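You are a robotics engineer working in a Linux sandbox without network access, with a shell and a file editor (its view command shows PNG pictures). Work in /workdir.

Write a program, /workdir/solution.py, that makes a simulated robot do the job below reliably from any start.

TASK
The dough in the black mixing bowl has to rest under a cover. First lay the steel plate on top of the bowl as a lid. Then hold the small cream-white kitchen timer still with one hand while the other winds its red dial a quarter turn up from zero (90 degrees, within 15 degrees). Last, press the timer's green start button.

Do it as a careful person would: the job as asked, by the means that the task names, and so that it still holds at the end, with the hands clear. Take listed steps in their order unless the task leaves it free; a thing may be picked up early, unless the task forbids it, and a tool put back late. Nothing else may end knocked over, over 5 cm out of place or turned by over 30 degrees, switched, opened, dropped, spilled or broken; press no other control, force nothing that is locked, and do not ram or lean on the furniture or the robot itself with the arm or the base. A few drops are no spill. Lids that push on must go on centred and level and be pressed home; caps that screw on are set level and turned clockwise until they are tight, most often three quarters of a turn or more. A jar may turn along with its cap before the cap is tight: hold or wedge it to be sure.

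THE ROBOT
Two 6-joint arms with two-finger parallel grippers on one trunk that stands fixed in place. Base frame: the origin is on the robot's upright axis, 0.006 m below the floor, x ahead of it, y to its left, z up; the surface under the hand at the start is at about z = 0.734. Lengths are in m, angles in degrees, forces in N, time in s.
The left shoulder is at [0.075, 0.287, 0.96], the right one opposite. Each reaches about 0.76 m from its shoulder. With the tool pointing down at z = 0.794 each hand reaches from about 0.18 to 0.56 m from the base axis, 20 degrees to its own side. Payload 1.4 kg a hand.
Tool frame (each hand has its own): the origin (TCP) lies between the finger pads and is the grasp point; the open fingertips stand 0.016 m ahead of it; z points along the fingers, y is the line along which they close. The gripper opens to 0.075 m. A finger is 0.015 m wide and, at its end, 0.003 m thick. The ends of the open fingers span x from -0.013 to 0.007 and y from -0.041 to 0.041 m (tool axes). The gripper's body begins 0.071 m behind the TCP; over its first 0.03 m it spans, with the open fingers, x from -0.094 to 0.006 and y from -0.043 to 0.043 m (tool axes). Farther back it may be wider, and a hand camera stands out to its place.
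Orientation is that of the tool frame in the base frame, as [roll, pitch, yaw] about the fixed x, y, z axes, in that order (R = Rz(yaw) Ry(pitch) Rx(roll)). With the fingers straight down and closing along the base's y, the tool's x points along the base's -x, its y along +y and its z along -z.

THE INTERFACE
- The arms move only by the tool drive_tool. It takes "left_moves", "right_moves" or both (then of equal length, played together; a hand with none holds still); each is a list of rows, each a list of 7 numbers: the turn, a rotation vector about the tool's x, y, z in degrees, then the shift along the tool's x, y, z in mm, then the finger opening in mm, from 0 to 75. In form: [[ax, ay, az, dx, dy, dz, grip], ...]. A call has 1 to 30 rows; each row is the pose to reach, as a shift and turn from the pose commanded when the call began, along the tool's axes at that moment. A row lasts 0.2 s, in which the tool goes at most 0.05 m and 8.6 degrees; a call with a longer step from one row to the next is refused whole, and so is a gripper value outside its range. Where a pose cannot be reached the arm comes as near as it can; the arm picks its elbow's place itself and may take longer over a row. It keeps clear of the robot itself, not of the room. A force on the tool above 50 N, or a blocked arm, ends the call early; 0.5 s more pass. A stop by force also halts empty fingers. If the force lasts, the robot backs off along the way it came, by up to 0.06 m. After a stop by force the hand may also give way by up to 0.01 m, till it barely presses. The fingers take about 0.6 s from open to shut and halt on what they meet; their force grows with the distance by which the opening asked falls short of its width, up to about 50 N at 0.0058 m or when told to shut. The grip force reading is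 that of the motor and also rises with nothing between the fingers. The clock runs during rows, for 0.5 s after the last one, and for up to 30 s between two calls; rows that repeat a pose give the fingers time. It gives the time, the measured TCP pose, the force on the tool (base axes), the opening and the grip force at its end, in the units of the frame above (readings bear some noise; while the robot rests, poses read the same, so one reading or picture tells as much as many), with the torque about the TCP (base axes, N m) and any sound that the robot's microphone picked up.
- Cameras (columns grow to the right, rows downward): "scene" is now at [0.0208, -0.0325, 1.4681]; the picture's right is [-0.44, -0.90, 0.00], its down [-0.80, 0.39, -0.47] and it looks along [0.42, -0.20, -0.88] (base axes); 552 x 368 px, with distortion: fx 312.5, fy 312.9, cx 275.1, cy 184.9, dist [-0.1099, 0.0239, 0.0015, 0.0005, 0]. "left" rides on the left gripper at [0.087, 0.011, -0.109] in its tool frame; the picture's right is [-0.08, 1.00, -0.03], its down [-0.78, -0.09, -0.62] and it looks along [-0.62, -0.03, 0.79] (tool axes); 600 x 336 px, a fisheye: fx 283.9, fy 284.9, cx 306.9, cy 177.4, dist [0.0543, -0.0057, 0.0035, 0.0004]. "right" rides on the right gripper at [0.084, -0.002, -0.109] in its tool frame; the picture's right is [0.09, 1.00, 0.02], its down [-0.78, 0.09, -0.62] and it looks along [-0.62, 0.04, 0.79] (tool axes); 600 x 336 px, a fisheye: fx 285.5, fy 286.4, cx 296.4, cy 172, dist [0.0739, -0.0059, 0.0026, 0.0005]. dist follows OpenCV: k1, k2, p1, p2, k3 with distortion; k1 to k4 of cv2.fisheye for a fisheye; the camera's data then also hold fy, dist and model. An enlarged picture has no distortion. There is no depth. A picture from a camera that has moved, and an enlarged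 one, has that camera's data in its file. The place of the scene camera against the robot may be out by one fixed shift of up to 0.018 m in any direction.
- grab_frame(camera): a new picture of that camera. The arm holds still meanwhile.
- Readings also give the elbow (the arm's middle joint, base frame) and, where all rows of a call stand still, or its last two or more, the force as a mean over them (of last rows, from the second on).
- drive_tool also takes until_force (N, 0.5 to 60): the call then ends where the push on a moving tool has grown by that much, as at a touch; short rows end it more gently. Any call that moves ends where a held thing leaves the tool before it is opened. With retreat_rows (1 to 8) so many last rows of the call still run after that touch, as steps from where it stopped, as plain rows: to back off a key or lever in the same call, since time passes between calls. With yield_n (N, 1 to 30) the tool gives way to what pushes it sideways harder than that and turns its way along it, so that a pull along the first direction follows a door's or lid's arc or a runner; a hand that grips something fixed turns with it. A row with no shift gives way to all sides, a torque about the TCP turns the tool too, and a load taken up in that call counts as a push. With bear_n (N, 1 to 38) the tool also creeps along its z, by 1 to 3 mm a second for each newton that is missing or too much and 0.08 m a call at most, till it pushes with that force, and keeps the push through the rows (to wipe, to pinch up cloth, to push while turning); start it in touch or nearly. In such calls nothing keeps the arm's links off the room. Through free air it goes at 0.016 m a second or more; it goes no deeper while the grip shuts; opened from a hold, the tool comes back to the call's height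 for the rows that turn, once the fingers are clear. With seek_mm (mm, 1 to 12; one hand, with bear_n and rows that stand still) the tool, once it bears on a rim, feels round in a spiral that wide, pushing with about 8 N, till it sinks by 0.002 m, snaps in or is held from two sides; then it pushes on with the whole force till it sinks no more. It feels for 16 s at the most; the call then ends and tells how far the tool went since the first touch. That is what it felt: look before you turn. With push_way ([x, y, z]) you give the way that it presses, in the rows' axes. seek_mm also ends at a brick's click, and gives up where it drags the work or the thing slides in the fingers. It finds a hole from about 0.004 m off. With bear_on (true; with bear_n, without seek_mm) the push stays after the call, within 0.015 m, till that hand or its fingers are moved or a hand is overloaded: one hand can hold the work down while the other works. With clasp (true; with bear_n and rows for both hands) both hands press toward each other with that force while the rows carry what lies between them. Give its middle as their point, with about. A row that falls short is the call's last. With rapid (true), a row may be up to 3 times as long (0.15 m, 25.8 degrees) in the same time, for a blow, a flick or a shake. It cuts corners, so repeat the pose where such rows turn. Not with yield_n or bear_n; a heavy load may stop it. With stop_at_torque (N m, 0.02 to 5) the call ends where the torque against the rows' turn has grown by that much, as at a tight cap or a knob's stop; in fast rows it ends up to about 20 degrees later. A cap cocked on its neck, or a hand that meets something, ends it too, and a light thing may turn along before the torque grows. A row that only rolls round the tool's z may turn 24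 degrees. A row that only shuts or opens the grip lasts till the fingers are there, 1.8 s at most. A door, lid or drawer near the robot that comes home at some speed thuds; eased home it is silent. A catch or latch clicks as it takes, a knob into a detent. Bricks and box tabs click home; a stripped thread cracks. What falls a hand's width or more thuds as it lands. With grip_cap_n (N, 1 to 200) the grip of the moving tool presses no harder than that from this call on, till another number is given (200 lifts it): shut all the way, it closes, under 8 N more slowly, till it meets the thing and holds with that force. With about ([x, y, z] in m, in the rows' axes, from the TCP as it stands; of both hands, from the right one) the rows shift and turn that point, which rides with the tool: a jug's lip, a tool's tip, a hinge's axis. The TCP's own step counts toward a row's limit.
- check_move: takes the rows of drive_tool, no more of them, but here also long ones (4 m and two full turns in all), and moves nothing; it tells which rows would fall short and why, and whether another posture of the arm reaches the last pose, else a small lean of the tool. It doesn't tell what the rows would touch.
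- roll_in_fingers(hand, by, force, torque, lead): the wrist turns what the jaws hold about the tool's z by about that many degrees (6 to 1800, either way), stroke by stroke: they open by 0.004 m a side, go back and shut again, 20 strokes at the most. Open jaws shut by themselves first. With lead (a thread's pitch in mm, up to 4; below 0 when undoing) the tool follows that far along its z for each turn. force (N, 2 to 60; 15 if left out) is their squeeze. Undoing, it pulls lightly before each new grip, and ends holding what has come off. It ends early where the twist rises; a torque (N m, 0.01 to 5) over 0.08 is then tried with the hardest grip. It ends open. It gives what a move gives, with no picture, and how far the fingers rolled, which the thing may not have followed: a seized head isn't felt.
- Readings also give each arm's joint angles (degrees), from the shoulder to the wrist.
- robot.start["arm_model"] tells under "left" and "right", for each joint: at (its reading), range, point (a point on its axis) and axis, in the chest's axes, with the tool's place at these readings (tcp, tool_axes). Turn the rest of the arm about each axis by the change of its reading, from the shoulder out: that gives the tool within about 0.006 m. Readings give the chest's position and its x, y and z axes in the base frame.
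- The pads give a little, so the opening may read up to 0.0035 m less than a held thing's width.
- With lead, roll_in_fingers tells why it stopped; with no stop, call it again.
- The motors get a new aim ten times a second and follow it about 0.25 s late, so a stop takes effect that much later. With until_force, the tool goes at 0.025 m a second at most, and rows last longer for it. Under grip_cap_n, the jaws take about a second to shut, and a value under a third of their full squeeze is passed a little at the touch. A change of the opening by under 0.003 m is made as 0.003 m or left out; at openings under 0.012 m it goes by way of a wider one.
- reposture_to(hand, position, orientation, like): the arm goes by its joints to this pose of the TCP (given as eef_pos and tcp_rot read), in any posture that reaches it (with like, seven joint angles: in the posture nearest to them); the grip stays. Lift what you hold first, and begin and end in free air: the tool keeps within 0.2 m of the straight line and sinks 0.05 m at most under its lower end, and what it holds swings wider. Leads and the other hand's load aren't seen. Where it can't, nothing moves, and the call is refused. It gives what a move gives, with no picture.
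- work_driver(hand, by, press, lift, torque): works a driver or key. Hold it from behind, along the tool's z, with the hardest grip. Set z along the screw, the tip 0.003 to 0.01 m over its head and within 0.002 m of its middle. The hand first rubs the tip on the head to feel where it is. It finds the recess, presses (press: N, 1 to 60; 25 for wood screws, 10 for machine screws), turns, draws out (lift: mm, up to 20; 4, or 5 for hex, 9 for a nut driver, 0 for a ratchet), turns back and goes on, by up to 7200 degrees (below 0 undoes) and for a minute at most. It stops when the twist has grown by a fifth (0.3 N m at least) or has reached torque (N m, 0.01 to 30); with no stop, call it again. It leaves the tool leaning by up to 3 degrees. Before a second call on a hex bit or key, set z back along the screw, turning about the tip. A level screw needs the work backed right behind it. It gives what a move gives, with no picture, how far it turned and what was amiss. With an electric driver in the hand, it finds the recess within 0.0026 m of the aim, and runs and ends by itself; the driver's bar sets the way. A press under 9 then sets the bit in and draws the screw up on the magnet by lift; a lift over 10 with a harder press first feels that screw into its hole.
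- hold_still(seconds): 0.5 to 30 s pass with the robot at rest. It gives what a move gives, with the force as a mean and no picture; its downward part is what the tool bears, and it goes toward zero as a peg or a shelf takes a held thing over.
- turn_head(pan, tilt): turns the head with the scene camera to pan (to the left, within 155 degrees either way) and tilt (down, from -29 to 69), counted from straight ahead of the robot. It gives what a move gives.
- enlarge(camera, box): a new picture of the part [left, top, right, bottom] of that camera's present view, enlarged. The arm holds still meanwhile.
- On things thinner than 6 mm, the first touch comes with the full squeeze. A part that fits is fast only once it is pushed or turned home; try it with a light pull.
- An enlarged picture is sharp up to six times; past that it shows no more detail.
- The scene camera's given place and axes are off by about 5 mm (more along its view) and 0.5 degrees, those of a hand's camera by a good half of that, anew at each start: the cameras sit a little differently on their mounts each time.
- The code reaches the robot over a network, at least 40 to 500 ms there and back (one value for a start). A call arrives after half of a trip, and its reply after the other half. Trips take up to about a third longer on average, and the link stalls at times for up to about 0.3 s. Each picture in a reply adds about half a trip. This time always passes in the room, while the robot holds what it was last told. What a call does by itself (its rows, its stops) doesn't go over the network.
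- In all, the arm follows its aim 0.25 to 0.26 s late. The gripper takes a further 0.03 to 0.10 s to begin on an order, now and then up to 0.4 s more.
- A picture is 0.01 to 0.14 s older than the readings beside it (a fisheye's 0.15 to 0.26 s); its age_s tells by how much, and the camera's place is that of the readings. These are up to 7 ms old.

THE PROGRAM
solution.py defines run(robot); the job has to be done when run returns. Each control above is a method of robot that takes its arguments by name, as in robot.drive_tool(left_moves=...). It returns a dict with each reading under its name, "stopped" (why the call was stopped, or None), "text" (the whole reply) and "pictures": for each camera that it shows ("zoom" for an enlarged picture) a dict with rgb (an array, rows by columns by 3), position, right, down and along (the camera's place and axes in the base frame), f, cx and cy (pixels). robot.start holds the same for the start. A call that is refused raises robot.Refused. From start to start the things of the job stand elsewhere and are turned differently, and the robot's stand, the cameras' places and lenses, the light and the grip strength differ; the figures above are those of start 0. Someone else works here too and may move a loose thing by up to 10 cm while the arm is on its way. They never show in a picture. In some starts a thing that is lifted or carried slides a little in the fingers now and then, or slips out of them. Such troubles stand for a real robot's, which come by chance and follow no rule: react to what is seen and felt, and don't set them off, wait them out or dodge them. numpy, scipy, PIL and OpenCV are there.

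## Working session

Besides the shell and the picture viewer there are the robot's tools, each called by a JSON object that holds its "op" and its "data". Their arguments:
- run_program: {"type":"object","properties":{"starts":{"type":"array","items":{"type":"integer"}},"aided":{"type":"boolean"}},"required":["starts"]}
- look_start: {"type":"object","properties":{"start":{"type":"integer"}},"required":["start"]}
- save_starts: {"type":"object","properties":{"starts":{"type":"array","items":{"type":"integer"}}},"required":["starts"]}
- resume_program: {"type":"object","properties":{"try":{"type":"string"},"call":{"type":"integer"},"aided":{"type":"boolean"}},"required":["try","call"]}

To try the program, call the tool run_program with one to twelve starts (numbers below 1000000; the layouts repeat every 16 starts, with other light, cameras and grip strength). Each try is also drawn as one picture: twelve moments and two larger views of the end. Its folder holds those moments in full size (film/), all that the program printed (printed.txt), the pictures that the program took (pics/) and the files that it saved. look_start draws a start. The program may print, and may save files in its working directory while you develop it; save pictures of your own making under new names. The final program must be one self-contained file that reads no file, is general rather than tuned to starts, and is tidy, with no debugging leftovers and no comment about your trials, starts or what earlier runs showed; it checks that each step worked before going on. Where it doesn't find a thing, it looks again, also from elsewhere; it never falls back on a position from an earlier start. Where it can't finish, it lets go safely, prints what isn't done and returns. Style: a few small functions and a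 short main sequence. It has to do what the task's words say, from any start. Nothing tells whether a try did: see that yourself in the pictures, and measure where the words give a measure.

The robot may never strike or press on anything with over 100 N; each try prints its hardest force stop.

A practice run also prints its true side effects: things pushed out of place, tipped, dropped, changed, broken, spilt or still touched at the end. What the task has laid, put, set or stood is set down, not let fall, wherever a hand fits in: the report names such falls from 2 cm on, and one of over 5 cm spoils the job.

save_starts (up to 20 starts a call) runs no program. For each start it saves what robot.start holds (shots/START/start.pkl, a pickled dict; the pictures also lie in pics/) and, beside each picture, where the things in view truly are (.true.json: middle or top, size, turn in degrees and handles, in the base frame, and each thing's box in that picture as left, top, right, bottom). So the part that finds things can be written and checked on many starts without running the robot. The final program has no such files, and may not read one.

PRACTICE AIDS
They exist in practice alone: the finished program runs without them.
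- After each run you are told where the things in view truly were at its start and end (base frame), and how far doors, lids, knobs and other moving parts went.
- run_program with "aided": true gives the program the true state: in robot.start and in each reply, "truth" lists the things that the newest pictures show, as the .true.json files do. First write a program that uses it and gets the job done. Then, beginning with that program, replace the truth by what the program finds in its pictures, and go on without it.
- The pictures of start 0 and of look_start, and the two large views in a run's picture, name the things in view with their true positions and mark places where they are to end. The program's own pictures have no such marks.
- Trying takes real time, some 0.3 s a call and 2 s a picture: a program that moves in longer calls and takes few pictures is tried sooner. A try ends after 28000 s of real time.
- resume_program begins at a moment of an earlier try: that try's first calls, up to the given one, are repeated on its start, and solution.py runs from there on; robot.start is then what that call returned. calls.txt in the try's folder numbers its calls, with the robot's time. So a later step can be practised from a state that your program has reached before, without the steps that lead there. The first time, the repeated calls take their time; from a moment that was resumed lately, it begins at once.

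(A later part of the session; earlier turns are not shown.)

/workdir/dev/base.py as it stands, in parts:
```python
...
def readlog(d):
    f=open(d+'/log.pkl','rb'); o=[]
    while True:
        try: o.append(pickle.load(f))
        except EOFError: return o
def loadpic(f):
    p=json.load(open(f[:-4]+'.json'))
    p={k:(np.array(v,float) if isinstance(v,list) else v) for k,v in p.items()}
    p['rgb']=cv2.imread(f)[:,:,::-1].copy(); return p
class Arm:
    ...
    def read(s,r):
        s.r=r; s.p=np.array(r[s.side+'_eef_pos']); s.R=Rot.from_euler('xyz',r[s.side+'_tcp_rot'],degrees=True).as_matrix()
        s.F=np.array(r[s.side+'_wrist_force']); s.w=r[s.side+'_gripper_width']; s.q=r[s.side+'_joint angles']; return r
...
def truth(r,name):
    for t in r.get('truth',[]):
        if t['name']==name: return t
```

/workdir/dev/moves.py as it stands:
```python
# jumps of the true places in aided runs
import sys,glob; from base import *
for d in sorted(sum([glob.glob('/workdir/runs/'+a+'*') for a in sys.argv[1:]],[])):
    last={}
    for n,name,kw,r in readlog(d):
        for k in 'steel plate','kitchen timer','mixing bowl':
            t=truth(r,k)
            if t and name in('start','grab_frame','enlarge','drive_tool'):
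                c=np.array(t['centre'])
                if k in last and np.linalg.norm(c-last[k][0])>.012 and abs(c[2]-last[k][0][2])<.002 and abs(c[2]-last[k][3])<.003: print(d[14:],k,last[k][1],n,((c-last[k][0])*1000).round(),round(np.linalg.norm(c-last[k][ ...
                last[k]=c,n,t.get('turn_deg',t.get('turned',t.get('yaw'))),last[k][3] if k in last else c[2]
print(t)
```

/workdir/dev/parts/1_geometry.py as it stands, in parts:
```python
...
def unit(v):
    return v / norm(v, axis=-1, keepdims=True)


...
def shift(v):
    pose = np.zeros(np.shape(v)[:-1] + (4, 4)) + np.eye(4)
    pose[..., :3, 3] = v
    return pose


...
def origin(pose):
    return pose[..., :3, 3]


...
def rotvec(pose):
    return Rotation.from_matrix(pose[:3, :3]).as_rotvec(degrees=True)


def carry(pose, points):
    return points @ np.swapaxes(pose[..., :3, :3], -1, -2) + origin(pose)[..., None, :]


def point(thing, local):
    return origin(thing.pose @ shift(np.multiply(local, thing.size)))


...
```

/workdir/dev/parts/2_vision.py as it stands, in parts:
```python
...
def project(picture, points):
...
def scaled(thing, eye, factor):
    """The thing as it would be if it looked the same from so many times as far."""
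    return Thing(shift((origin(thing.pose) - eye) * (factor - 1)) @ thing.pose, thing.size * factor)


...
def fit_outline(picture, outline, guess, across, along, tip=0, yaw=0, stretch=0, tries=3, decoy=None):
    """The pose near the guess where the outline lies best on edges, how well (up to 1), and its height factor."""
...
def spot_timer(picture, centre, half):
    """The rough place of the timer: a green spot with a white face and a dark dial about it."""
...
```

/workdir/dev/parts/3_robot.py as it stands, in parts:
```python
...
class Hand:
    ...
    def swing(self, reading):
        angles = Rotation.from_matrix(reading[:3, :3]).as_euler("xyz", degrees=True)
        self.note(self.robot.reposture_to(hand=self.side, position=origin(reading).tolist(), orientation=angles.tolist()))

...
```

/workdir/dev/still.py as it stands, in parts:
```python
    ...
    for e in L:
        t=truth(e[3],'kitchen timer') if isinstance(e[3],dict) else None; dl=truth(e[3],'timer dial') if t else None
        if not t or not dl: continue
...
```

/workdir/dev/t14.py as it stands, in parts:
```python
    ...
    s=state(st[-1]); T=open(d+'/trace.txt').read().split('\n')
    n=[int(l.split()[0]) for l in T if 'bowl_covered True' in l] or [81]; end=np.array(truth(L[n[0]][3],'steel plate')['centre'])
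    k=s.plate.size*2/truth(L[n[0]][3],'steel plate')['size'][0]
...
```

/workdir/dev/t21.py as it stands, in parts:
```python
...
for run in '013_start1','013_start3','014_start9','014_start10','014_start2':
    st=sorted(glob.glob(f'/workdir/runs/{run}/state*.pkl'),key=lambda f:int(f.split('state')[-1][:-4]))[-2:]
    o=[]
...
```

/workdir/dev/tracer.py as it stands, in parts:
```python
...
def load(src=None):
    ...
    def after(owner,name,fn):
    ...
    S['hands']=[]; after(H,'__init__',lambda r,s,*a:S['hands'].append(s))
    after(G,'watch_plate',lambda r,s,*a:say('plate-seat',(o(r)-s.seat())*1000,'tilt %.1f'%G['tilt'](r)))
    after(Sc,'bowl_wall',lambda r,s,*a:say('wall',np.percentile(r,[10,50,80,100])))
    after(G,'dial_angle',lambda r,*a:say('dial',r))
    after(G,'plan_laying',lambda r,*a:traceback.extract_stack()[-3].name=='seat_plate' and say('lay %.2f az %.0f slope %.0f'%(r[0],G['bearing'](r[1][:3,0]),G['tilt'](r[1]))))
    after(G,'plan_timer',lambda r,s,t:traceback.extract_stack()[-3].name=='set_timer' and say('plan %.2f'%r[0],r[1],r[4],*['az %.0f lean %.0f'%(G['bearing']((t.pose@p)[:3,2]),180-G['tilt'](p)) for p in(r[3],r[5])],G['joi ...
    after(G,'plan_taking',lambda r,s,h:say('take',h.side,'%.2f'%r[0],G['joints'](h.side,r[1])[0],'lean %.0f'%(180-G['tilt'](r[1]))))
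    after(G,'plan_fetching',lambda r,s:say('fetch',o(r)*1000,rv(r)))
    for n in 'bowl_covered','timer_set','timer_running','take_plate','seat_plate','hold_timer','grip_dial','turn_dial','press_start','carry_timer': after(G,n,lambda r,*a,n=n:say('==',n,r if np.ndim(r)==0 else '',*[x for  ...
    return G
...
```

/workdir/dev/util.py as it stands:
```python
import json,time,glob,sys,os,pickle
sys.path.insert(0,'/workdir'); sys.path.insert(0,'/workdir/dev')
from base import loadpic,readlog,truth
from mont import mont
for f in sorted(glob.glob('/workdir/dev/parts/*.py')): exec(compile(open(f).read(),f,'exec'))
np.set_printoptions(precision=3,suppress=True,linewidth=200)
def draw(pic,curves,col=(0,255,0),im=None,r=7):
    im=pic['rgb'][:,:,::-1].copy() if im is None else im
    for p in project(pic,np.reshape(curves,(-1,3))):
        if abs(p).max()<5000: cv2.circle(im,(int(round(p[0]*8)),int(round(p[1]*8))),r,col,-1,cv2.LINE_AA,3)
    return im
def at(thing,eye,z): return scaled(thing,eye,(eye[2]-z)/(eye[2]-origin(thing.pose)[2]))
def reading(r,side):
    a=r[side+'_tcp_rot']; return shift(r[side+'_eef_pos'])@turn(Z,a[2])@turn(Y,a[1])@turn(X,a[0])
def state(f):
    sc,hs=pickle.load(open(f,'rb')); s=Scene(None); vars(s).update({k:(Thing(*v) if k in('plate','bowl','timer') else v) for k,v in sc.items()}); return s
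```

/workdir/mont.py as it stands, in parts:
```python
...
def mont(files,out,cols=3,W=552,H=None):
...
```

```bash
cd /workdir/dev && python3 moves.py 016; for s in 20 23 24 27 28 29 31 62; do echo "--- $s"; grep -B4 "!! sight\|!! wind\|!! hold\|!! press\|!! take\|!! carry" ../runs/016_start$s/trace.txt | grep " fit \|!! sight\|learn\|!! hold\|!! press\|!! take" | sed 's/  */ /g' | cut -c1-100; done 2>&1 | head -120
```

```text
016_start20 steel plate 14 15 [-37.  60.   0.] 70 -65.0 -66.0
016_start22 steel plate 12 13 [-44.  48.   0.] 65 105.0 106.0
016_start23 steel plate 13 14 [39. 42.  0.] 57 -107.0 -108.0
016_start28 steel plate 13 14 [-38. -44.   0.] 58 -158.0 -158.0
016_start29 steel plate 14 15 [13. 72.  0.] 73 136.0 136.0
016_start29 steel plate 15 16 [ 2. 14.  0.] 14 136.0 136.0
016_start29 steel plate 16 17 [ 2. 12.  0.] 12 136.0 136.0
016_start62 kitchen timer 320 321 [ 21. -54.   0.] 58 53.0 55.0
{'name': 'mixing bowl', 'centre': [0.789, 0.064, 0.859], 'size': [0.191, 0.191, 0.096], 'yaw': -94.0, 'tilt': 0, 'foot_top_z': [0.811, 0.907]}
--- 20
16 fit 24 q 0.35 k 1.00 d [-21.8 28.5 -11.8] [ 2.3 0.9 -0. ] tilt 2.4
16 learn left [ -4.7 -15.4 5. ] [-3.5 -4.6 0.1]
16 !! take_plate Miss the plate has been moved
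--- 23
16 fit 26 q 0.44 k 1.00 d [28.2 26.9 16.4] [-2.1 -0.3 0. ] tilt 2.1
16 learn right [ -3.6 -41.6 -11.7] [4.1 4. 0.1]
16 !! take_plate Miss the plate has been moved
494 fit 15 q 0.34 k 1.00 d [ 1. -8. 7.4] [ 1.7 -0.3 -0.6] tilt 1.7
494 fit 15 q 0.34 k 1.00 d [ 3.5 5.9 10.8] [ 1.6 -0.4 2. ] tilt 1.6
494 !! press_start Miss the timer is not where it was
--- 24
--- 27
--- 28
16 fit 24 q 0.30 k 1.00 d [-17.4 -44.7 -4.2] [-1.8 3.8 0. ] tilt 4.2
16 !! take_plate Miss the plate is not where it was
--- 29
16 fit 26 q 0.25 k 1.00 d [ 6.1 43.5 -4.2] [ 1.2 -0. 0. ] tilt 1.2
16 !! take_plate Miss the plate is not where it was
112 fit 15 q 0.49 k 1.00 d [ 0. -0.2 -0. ] [0.1 0. 0.1] tilt 0.1
112 fit 15 q 0.32 k 1.00 d [ 0.4 -0.7 2. ] [ 0.1 -4. -3.1] tilt 4.0
112 learn right [11.6 3.1 -3. ] [-2.5 0.2 1.1]
112 !! hold_timer Miss the right hand does not come to its place
217 fit 15 q 0.26 k 1.00 d [-15.8 2.2 8. ] [-0.7 0.3 4.8] tilt 0.7
217 fit 15 q 0.33 k 1.00 d [-3.3 3.3 9.1] [-0.7 1.1 0.9] tilt 1.3
217 !! press_start Miss the timer is not where it was
228 learn left [ 5.7 11. 5. ] [-0.2 -0.9 2. ]
230 fit 15 q 0.33 k 1.00 d [ 4.5 -0.5 -0. ] [ 0.5 0.2 -0.5] tilt 0.6
230 fit 15 q 0.33 k 1.00 d [1.9 2.2 5. ] [1. 0.1 1.6] tilt 1.0
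230 !! press_start Miss the timer is not where it was
--- 31
--- 62
321 fit 15 q 0.22 k 1.00 d [ -3.8 2.9 -15.5] [ -0.4 -3.2 -12.9] tilt 3.2
321 fit 15 q 0.59 k 1.00 d [ 1. -0.7 2.4] [-0.5 1.6 0.9] tilt 1.7
321 learn left [-21. 23.1 1.9] [ 1.1 -2.2 -4.8]
321 !! press_start Miss the timer has been moved
```

```bash
cd /workdir/dev && python3 - <<'E'
s=open('tracer.py').read()
s=s.replace("for n in 'bowl_covered',","after(Sc,'sight_timer',lambda *a:0); after(H,'swing',lambda *a:0)\n    for n in 'bowl_covered',")
open('tracer.py','w').write(s)
E
cat > sights.py <<'E'
import glob,re,sys,numpy as np
for d in sorted(sum([glob.glob('/workdir/runs/'+a) for a in sys.argv[1:]],[])):
    L=[l for l in open(d+'/trace.txt').read().split('\n') if l[:1].isdigit()]; by={}
    for l in L: by.setdefault(int(l.split()[0]),[]).append(l)
    out=[]
    for n,ls in by.items():
        q=[l.split()[4] for l in ls if ' fit 15 ' in l]
        if any(' survey ' in l for l in ls): out.append(f'\n   S{n}'); continue
        if not q or ' k 1.00' not in ls[0]: continue
        le=[l for l in ls if ' learn ' in l]; di=[l.split()[-1] for l in ls if ' dial ' in l]
        v=[np.array(x.split(),float).round().astype(int) for x in re.findall(r'\[(.*?)\]',le[0])] if le else None
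        out.append(f"{n}:q{max(q)[1:]}"+(f" {le[0].split()[2][0]}{','.join(map(str,v[0]))} t{','.join(map(str,v[1]))} d{di[0]}" if le else ' MISS')+' |')
    print(d.split('/')[-1],' '.join(out))
E
python3 sights.py '016*'
```

```text
016_start20 
   S10 
   S27 
   S29 
   S107 
   S110 113:q.34 MISS | 
   S117 120:q.53 l2,20,15 t2,-4,-4 d0 | 123:q.49 l-3,16,9 t3,-4,-4 d0 | 126:q.50 l-1,15,8 t2,-4,-5 d-2 | 138:q.45 r5,10,14 t-1,-2,2 d0 | 140:q.44 r-5,14,1 t-1,-3,0 d3 | 143:q.43 r-7,15,2 t-1,-4,1 d0 | 174:q.44 r-8,16,2 t-1,-4,0 d55 | 207:q.45 r1,12,-1 t0,-3,4 d87 | 211:q.43 r4,11,2 t-1,-3,4 d88 | 
   S229 
   S231 238:q.60 l-6,11,7 t1,-2,-5 d88 | 242:q.62 l-2,12,1 t1,-1,-5 d87 | 245:q.63 l-1,15,1 t0,-1,-5 d87 | 
   S272
016_start22 
   S8 
   S25 
   S27 
   S83 
   S86 89:q.59 r11,9,6 t1,0,1 d-1 | 93:q.55 r10,4,1 t2,0,0 d0 | 107:q.51 l10,16,-1 t-1,1,3 d-1 | 109:q.52 l14,22,-4 t-2,1,2 d1 | 138:q.52 l12,19,-4 t-2,1,4 d54 | 164:q.53 l13,22,-4 t-2,1,3 d91 | 
   S187 
   S189 196:q.49 l13,23,-2 t-1,0,3 d87 | 198:q.61 l18,18,-2 t0,1,4 d90 | 
   S220
016_start23 
   S9 
   S26 
   S28 
   S85 
   S136 
   S191 
   S265 
   S268 271:q.30 MISS | 
   S275 278:q.31 MISS | 
   S282 285:q.49 l9,-1,20 t0,2,3 d-1 | 288:q.54 l7,12,10 t-1,2,3 d-1 | 291:q.54 l7,13,7 t-1,1,3 d-1 | 304:q.27 MISS | 
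   S319 322:q.48 r28,-12,-15 t0,5,-1 d1 | 325:q.53 r29,-6,-16 t0,5,-1 d-3 | 339:q.43 l10,4,9 t0,0,3 d0 | 342:q.39 l14,18,-2 t-2,1,3 d-2 | 346:q.44 l13,16,-3 t-2,1,3 d-3 | 377:q.53 l9,-5,-1 t-1,2,20 d30 | 
   S394 397:q.33 MISS | 
   S401 404:q.44 r24,-5,-12 t-1,4,0 d30 | 407:q.48 r32,-5,-8 t-1,7,1 d25 | 419:q.45 l8,2,2 t0,0,4 d30 | 421:q.45 l9,11,-1 t-1,-1,4 d29 | 424:q.45 l9,15,-1 t-2,-1,4 d30 | 458:q.37 l8,5,-2 t-1,-1,2 d91 | 460:q.44 l9,8,-3 t-2,0,2 d91 | 
   S482 
   S484 491:q.49 l14,8,8 t0,0,3 d92 | 494:q.34 MISS | 
   S503 510:q.46 l15,0,4 t0,0,3 d91 | 512:q.55 l10,14,0 t-1,-1,3 d90 | 515:q.51 l13,14,1 t-2,0,4 d91 | 
   S538Traceback (most recent call last):
  File "/workdir/dev/sights.py", line 12, in <module>
    out.append(f"{n}:q{max(q)[1:]}"+(f" {le[0].split()[2][0]}{','.join(map(str,v[0]))} t{','.join(map(str,v[1]))} d{di[0]}" if le else ' MISS')+' |')
                                                                                                                    ~~^^^
IndexError: list index out of range
```

```bash
cd /workdir/dev && sed -i "s/if not q or ' k 1.00' not in ls\[0\]: continue/if not q or ' k 1.00' not in ls[0] or any('plate' in l for l in ls): continue/" sights.py && python3 sights.py '016_start2[4789]' '016_start[36]*' | grep -v "^   S[0-9]* *$"; cat pic.py
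```

```text
016_start24 
   S68 71:q.50 r14,-4,1 t-1,0,1 d-2 | 73:q.54 r14,-1,-7 t-1,0,0 d0 | 85:q.38 l17,5,13 t1,0,2 d-5 | 88:q.37 l6,-3,1 t2,-2,2 d-2 | 91:q.37 l4,-7,2 t2,-3,3 d-3 | 121:q.35 MISS | 
   S144 147:q.51 r11,-3,-7 t1,-1,0 d49 | 150:q.53 r11,0,-5 t0,0,0 d54 | 161:q.47 l16,-8,13 t1,-1,2 d54 | 164:q.48 l7,-8,2 t2,-2,3 d55 | 167:q.50 l7,-9,2 t2,-2,2 d53 | 194:q.52 l8,-12,1 t2,-1,-3 d92 | 196:q.51 l7,-11,2 t2,-2,-2 d93 | 
   S219 226:q.54 l13,-5,4 t0,-3,2 d91 | 229:q.58 l6,-5,0 t2,-4,2 d92 | 232:q.58 l6,-5,-1 t2,-4,2 d92 | 
016_start27 
   S142 145:q.27 MISS | 
   S149 152:q.57 l6,5,-10 t0,1,0 d2 | 155:q.59 l13,-5,-6 t2,3,1 d-1 | 158:q.58 l16,-8,-4 t2,4,1 d1 | 172:q.45 r3,-11,-6 t1,0,2 d4 | 174:q.48 r12,-7,-8 t0,1,2 d2 | 208:q.48 r11,-5,-6 t0,1,3 d54 | 211:q.47 r12,-5,-6 t0,1,4 d52 | 244:q.46 r18,-7,-6 t-1,0,8 d85 | 248:q.45 r19,-10,-9 t0,1,7 d84 | 250:q.46 r20,-11,-11 t-1,1,7 d85 | 
   S271 278:q.59 l8,-2,-1 t3,0,0 d85 | 281:q.65 l12,-12,-3 t5,1,0 d84 | 284:q.65 l14,-15,-5 t6,2,0 d86 | 
016_start28 
   S111 114:q.50 l24,7,7 t1,0,-1 d4 | 116:q.50 l11,5,13 t1,1,0 d0 | 118:q.49 l14,6,13 t1,2,0 d3 | 128:q.46 r21,6,12 t-2,1,-1 d1 | 131:q.44 r18,0,3 t0,0,-2 d0 | 133:q.49 r20,3,6 t-2,0,-2 d1 | 171:q.43 r9,-2,6 t-3,0,-16 d119 | 
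   S195 198:q.51 r18,-4,2 t0,1,-1 d119 | 201:q.55 r19,0,2 t0,1,-1 d121 | 215:q.51 l23,-4,10 t2,1,-2 d121 | 217:q.52 l15,-2,6 t2,0,-2 d124 | 219:q.51 l16,-5,5 t2,0,-2 d122 | 244:q.53 l18,-4,5 t2,1,-2 d103 | 269:q.52 l18,-3,5 t2,0,-4 d93 | 
   S293 300:q.55 r28,0,7 t0,1,-1 d92 | 303:q.54 r20,6,5 t-1,1,0 d88 | 306:q.56 r21,7,4 t-1,1,-1 d92 | 
016_start29 
   S89 92:q.50 r11,-5,-8 t0,0,1 d-5 | 96:q.51 r12,1,-6 t-2,0,1 d1 | 100:q.49 r11,3,-4 t-2,0,1 d2 | 104:q.51 r11,3,-4 t-2,0,1 d1 | 108:q.49 r12,2,-3 t-2,0,1 d0 | 112:q.49 r12,3,-3 t-2,0,1 d1 | 
   S123 126:q.47 r16,-5,-8 t0,2,1 d-4 | 129:q.51 r10,2,-10 t-1,1,2 d0 | 143:q.47 l3,-5,17 t0,0,1 d-2 | 145:q.49 l-3,4,7 t-1,0,1 d-2 | 147:q.50 l-2,6,7 t-1,0,1 d-2 | 185:q.54 l0,-9,6 t-1,0,5 d92 | 187:q.50 l0,-10,7 t0,0,5 d93 | 
   S210 217:q.33 MISS | 
   S221 228:q.45 l6,11,5 t0,-1,2 d93 | 230:q.33 MISS | 
   S240 247:q.49 l2,-3,2 t1,-1,2 d93 | 249:q.55 l-5,-1,5 t2,-3,2 d91 | 252:q.46 l-7,-1,4 t2,-4,1 d92 | 
016_start31 
   S71 74:q.51 r3,1,12 t-2,1,0 d-3 | 77:q.56 r3,-7,4 t-1,1,0 d-4 | 81:q.58 r2,-7,3 t-1,1,0 d-1 | 
   S109 112:q.44 r8,-2,8 t-1,1,1 d3 | 115:q.48 r7,-8,-2 t0,1,1 d13 | 118:q.49 r6,-7,-2 t-1,1,1 d9 | 131:q.49 l19,13,2 t2,4,0 d-4 | 133:q.53 l14,5,-5 t3,4,0 d1 | 136:q.54 l14,2,-6 t3,4,1 d1 | 172:q.55 l19,-1,-5 t3,4,4 d88 | 176:q.53 l17,-2,-6 t3,4,3 d90 | 
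   S198 205:q.58 l7,13,-1 t1,2,0 d89 | 207:q.54 l13,10,-4 t3,2,1 d91 | 211:q.54 l12,8,-5 t3,2,0 d90 | 
016_start62 
   S81 84:q.56 l0,-5,9 t2,-3,-4 d2 | 87:q.57 l-6,-10,4 t2,-4,-4 d1 | 102:q.37 r17,41,-16 t-4,5,-2 d26 | 104:q.42 r6,-4,-5 t-2,5,-3 d5 | 
   S128 131:q.44 l9,-5,0 t1,-3,-3 d0 | 134:q.45 l-10,-10,9 t3,-5,-2 d4 | 137:q.44 l-13,-12,10 t3,-5,-2 d9 | 150:q.41 r38,37,5 t-5,7,-5 d158 | 153:q.42 r11,-1,-2 t-2,6,-4 d-13 | 
   S176 179:q.51 l8,-9,7 t1,-2,-4 d2 | 181:q.47 l-6,-9,4 t1,-5,-3 d0 | 183:q.47 l-9,-11,6 t2,-5,-3 d-1 | 196:q.41 r47,30,13 t-5,8,-4 d161 | 199:q.44 r31,-32,10 t3,4,8 d129 | 
   S222 225:q.51 r-1,-5,-4 t-1,3,-3 d-2 | 229:q.57 r2,-6,2 t0,5,-3 d0 | 247:q.48 l-5,-12,8 t1,-1,-3 d-1 | 249:q.47 l-5,-12,4 t1,-1,-4 d0 | 285:q.46 l-11,-8,3 t1,-2,-8 d91 | 288:q.45 l-10,-8,3 t0,-1,-8 d90 | 
   S312 319:q.58 l-2,-11,10 t0,-1,-4 d92 | 321:q.59 l-21,23,2 t1,-2,-5 d90 | 
   S329 336:q.41 l21,-22,8 t2,-2,-6 d93 | 339:q.40 l-6,-6,8 t2,-4,-3 d97 | 341:q.49 l-3,-13,7 t3,-4,-3 d94 | 
# pic.py cols W RUN:n,n,n ...   montage of the pictures taken at (or last before) these trace call numbers
from util import *
def picfile(run,n):
    d='/workdir/runs/'+run; calls=[e[0] for e in readlog(d) if e[1] in('grab_frame','enlarge')]
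    pics=sorted((f for f in glob.glob(d+'/pics/*.png') if '/000_' not in f),key=lambda f:int(f.split('/')[-1].split('_')[0]))[-len(calls):]
    return pics[max(i for i,c in enumerate(calls) if c<=n)]
if __name__=='__main__':
    if os.path.exists('/workdir/pics/a.png'): os.remove('/workdir/pics/a.png')
    mont([picfile(a.split(':')[0],int(n)) for a in sys.argv[3:] for n in a.split(':')[1].split(',')],'/workdir/pics/a.png',int(sys.argv[1]),int(sys.argv[2]))
```

```bash
cd /workdir/dev && python3 pic.py 3 520 016_start20:113 016_start23:271,278,304,397,494 016_start24:121 016_start27:145 016_start29:217,230 016_start62:102,150,153,199,339 && echo ok
```

```text
ok
```

View /workdir/pics/a.png

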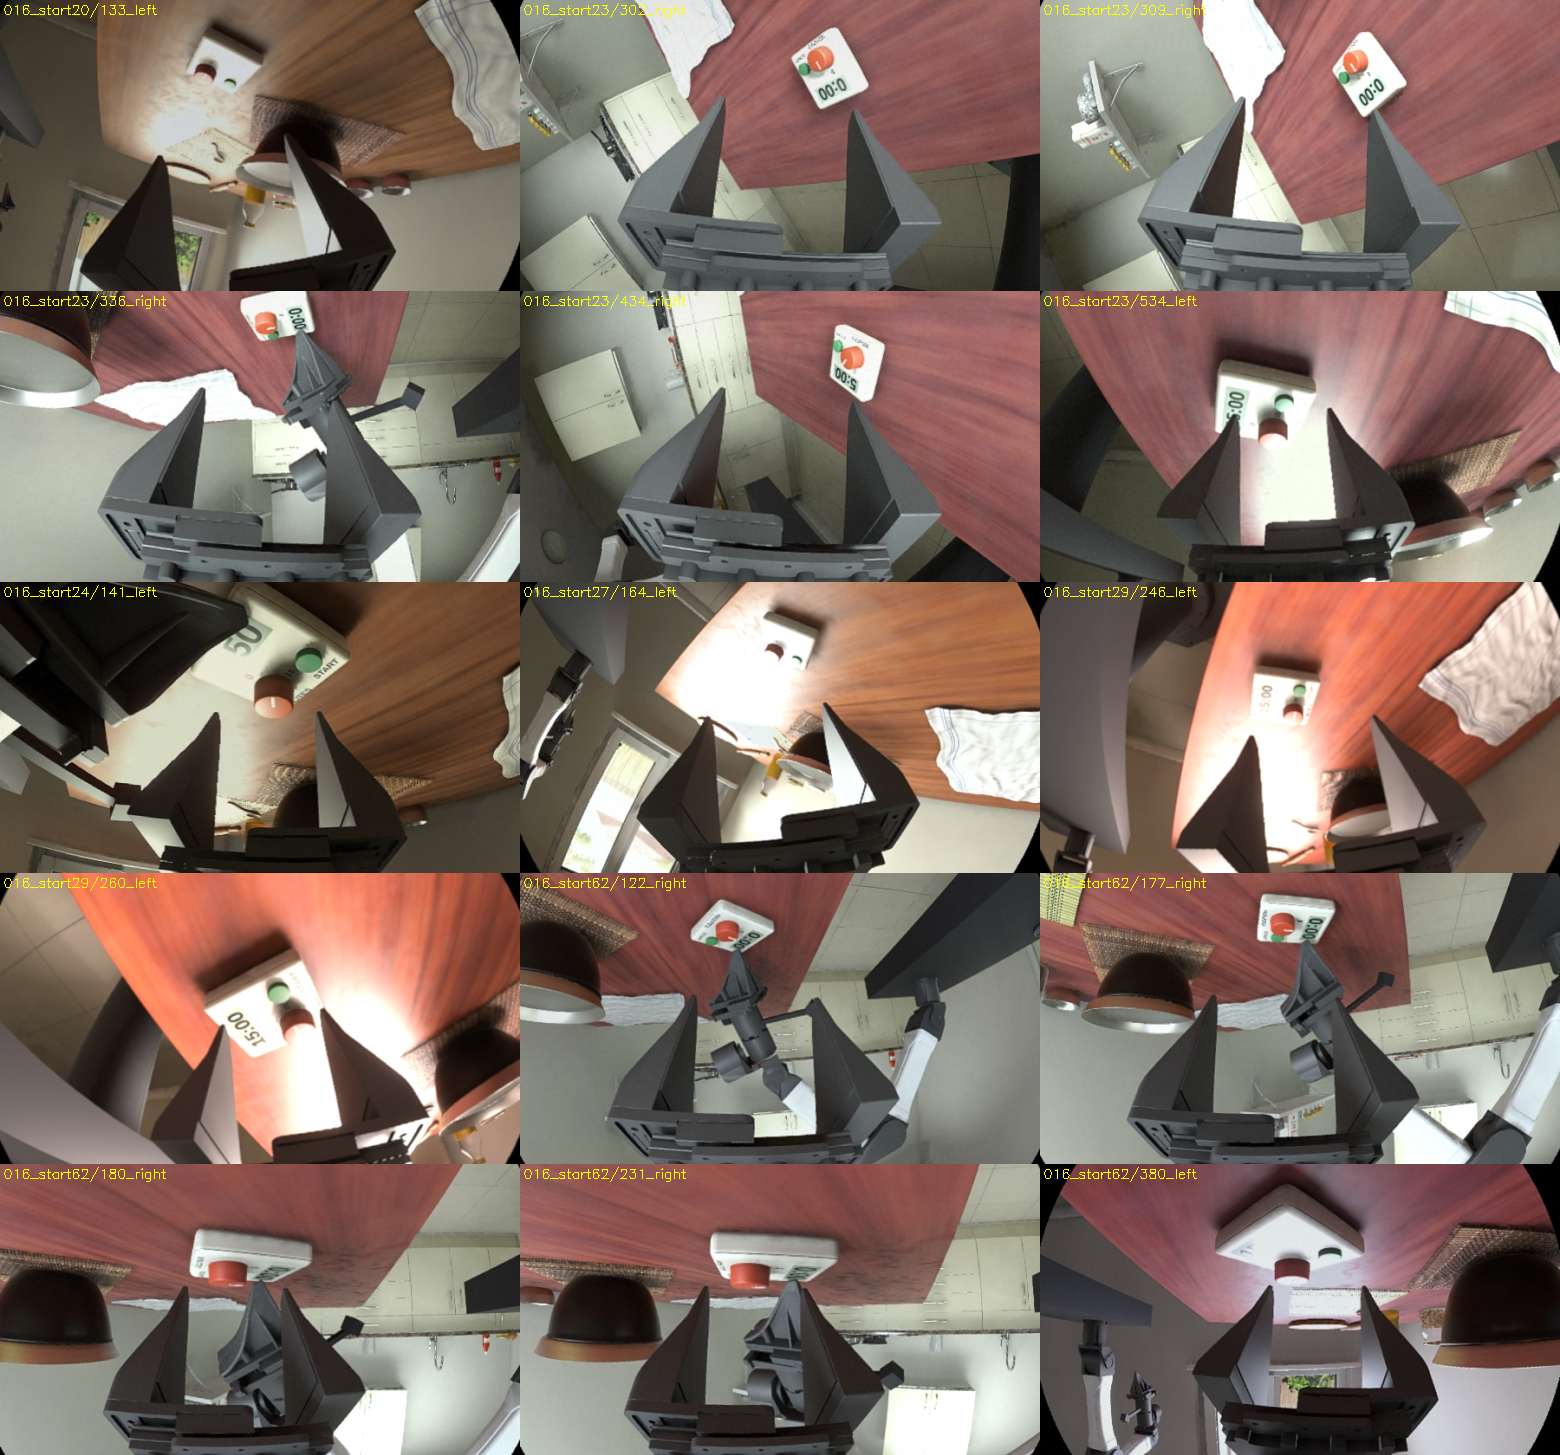

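```bash
cd /workdir/dev && cat > t22.py <<'E'
# all hand-camera pictures of the timer with the believed timer and the true boxes
from pic import *
out=[]
for d in sorted(glob.glob('/workdir/runs/01[2346]*')):
    L=readlog(d); calls=[e for e in L if e[1] in('grab_frame','enlarge')]
    pics=sorted((f for f in glob.glob(d+'/pics/*.png') if '/000_' not in f),key=lambda f:int(f.split('/')[-1].split('_')[0]))[-len(calls):]
    T=open(d+'/trace.txt').read().split('\n'); first=[int(l.split()[0]) for l in T if 'bowl_covered True' in l]
    sts={int(f.split('state')[-1][:-4]):f for f in glob.glob(d+'/state*.pkl')}
    if not first or not sts: continue
    for e,f in zip(calls,pics):
        if e[0]<first[0] or not f.endswith(('left.png','right.png')): continue
        s=state(sts[max(n for n in sts if n<=e[0])]); tr=[truth(e[3],k) for k in('kitchen timer','timer dial','timer start button')]
        prev=[x[1] for x in L if e[0]-2<=x[0]<e[0]]
        out.append(dict(name=d.split('/')[-1][1:].replace('_start','_')+':%d'%e[0],f=f,timer=tuple(s.timer),relief=s.relief,tr=tr,first='reposture_to' in prev))
pickle.dump(out,open('sights.pkl','wb')); print(len(out),sum(o['first'] for o in out)); print(out[-1])
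E
python3 t22.py
```

```text
306 114
{'name': '16_62:341', 'f': '/workdir/runs/016_start62/pics/382_left.png', 'timer': (array([[ 0.588, -0.809,  0.   ,  0.515],
       [ 0.809,  0.588,  0.   ,  0.019],
       [ 0.   ,  0.   ,  1.   ,  0.828],
       [ 0.   ,  0.   ,  0.   ,  1.   ]]), np.float64(0.09107674134612777)), 'relief': np.float64(0.9568880661752188), 'tr': [{'name': 'kitchen timer', 'centre': [0.509, 0.05, 0.817], 'size': [0.093, 0.098, 0.022], 'yaw': 55.0, 'tilt': 0, 'foot_top_z': [0.806, 0.828]}, {'name': 'timer dial', 'centre': [0.515, 0.026, 0.836], 'handles': [[0.515, 0.026, 0.837]], 'moves': 'turns', 'axis': [0.0, 0.0, -1.0], 'pivot': [0.515, 0.026, 0.828], 'now': 90.0, 'shut_open': [0.0, 180.0]}, {'name': 'timer start button', 'centre': [0.54, 0.06, 0.831], 'moves': 'slides', 'axis': [0.0, 0.0, -1.0], 'now': -0.0, 'shut_open': [0.0, 0.002]}], 'first': False}
```

```bash
cd /workdir/dev && cat > t23.py <<'E'
from pic import *
D={o['name']:o for o in pickle.load(open('sights.pkl','rb'))}
def crop(p,c,size,W=300):
    m=project(p,c); k=W*.55/(p['f']*size/norm(c-p['position'])); h=W/2
    return dict(p,rgb=cv2.warpAffine(p['rgb'],np.array([[k,0,h-k*m[0]],[0,k,h-k*m[1]]]),(W,W),flags=cv2.INTER_CUBIC),f=p['f']*k,fy=p['fy']*k,cx=k*(p['cx']-m[0])+h,cy=k*(p['cy']-m[1])+h)
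def timer_outline(timer, relief, eye):
    foot = box(*CASE - .21 * Z, .5, .537, .85)
    rays = origin(inv(timer.pose) @ shift(eye)) / timer.size - foot.mean(1)
    facing = dot(unit((foot.mean(1) - CASE) * (1 - Z)), unit(rays)) > .15
    return np.vstack([TIMER_OUTLINE, foot[facing]]) * timer.size * [1, 1, relief]
if __name__=='__main__':
    ims=[[],[]]
    for n in '16_20:113 16_23:271 16_23:304 16_23:494 16_27:145 16_29:217 16_62:102 16_62:150 16_62:153 16_62:339'.split():
        o=D[n]; p=loadpic(o['f']); t=Thing(*o['timer']); c=np.array(p['position']); sp=spot_timer(p,point(t,BUTTON),.16)
        gs=[scaled(g,c,t.size/g.size).pose for g in(t,sp) if g]; s=n+' spot '+(str((origin(gs[1])-origin(gs[0]))*1000//1)+' yaw %.0f'%rotvec(gs[1]@inv(gs[0]))[2] if sp else 'none')
        for k,ol in enumerate((TIMER_OUTLINE*t.size*[1,1,o['relief']],timer_outline(t,o['relief'],c))):
            pose,q,_=max((fit_outline(p,ol,g,.012,.18*norm(origin(g)-c),10,15) for g in gs),key=lambda f:f[1])
            s+=' | %.2f %s'%(q,(origin(pose)-o['tr'][1]['pivot'])*1000//1)
            ims[k].append(draw(crop(p,point(Thing(pose,t.size),CASE),t.size),carry(pose,ol.reshape(-1,3)),r=8))
        print(s)
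    mont(ims[0][:5]+ims[1][:5]+ims[0][5:]+ims[1][5:],'../pics/a.png',5,300)
E
rm -f ../pics/a.png; python3 t23.py
```

```text
16_20:113 spot [ -7. -35. -27.] yaw 7 | 0.34 [-10. -10. -11.] | 0.37 [ -9. -13. -14.]
16_23:271 spot [-10.  20.  39.] yaw 91 | 0.38 [ 3. -1. 38.] | 0.36 [ 3. -2. 38.]
16_23:304 spot [-6. -3. 31.] yaw 91 | 0.36 [11.  9. 11.] | 0.35 [11.  9. 11.]
16_23:494 spot [-21. -25. -15.] yaw -7 | 0.34 [  0. -11. -10.] | 0.35 [  0. -10. -10.]
16_27:145 spot [ 5. -3.  2.] yaw 4 | 0.27 [13. -9. -3.] | 0.30 [ 15. -12.  -6.]
16_29:217 spot [-10. -11. -19.] yaw -2 | 0.33 [ -9.  -1. -12.] | 0.35 [-10.   0. -11.]
16_62:102 spot [19. 13. 28.] yaw 97 | 0.32 [ -4. -44.  44.] | 0.30 [16. 12. 41.]
16_62:150 spot [18. 35. 22.] yaw 93 | 0.33 [ 7. 15. 42.] | 0.35 [ 8. 17. 41.]
16_62:153 spot [19. 41. 11.] yaw 93 | 0.46 [  5.  20. -12.] | 0.51 [11. 27. -8.]
16_62:339 spot [ 11. -15. -21.] yaw 6 | 0.40 [  5. -10.  -6.] | 0.43 [ 3. -3. -4.]
```

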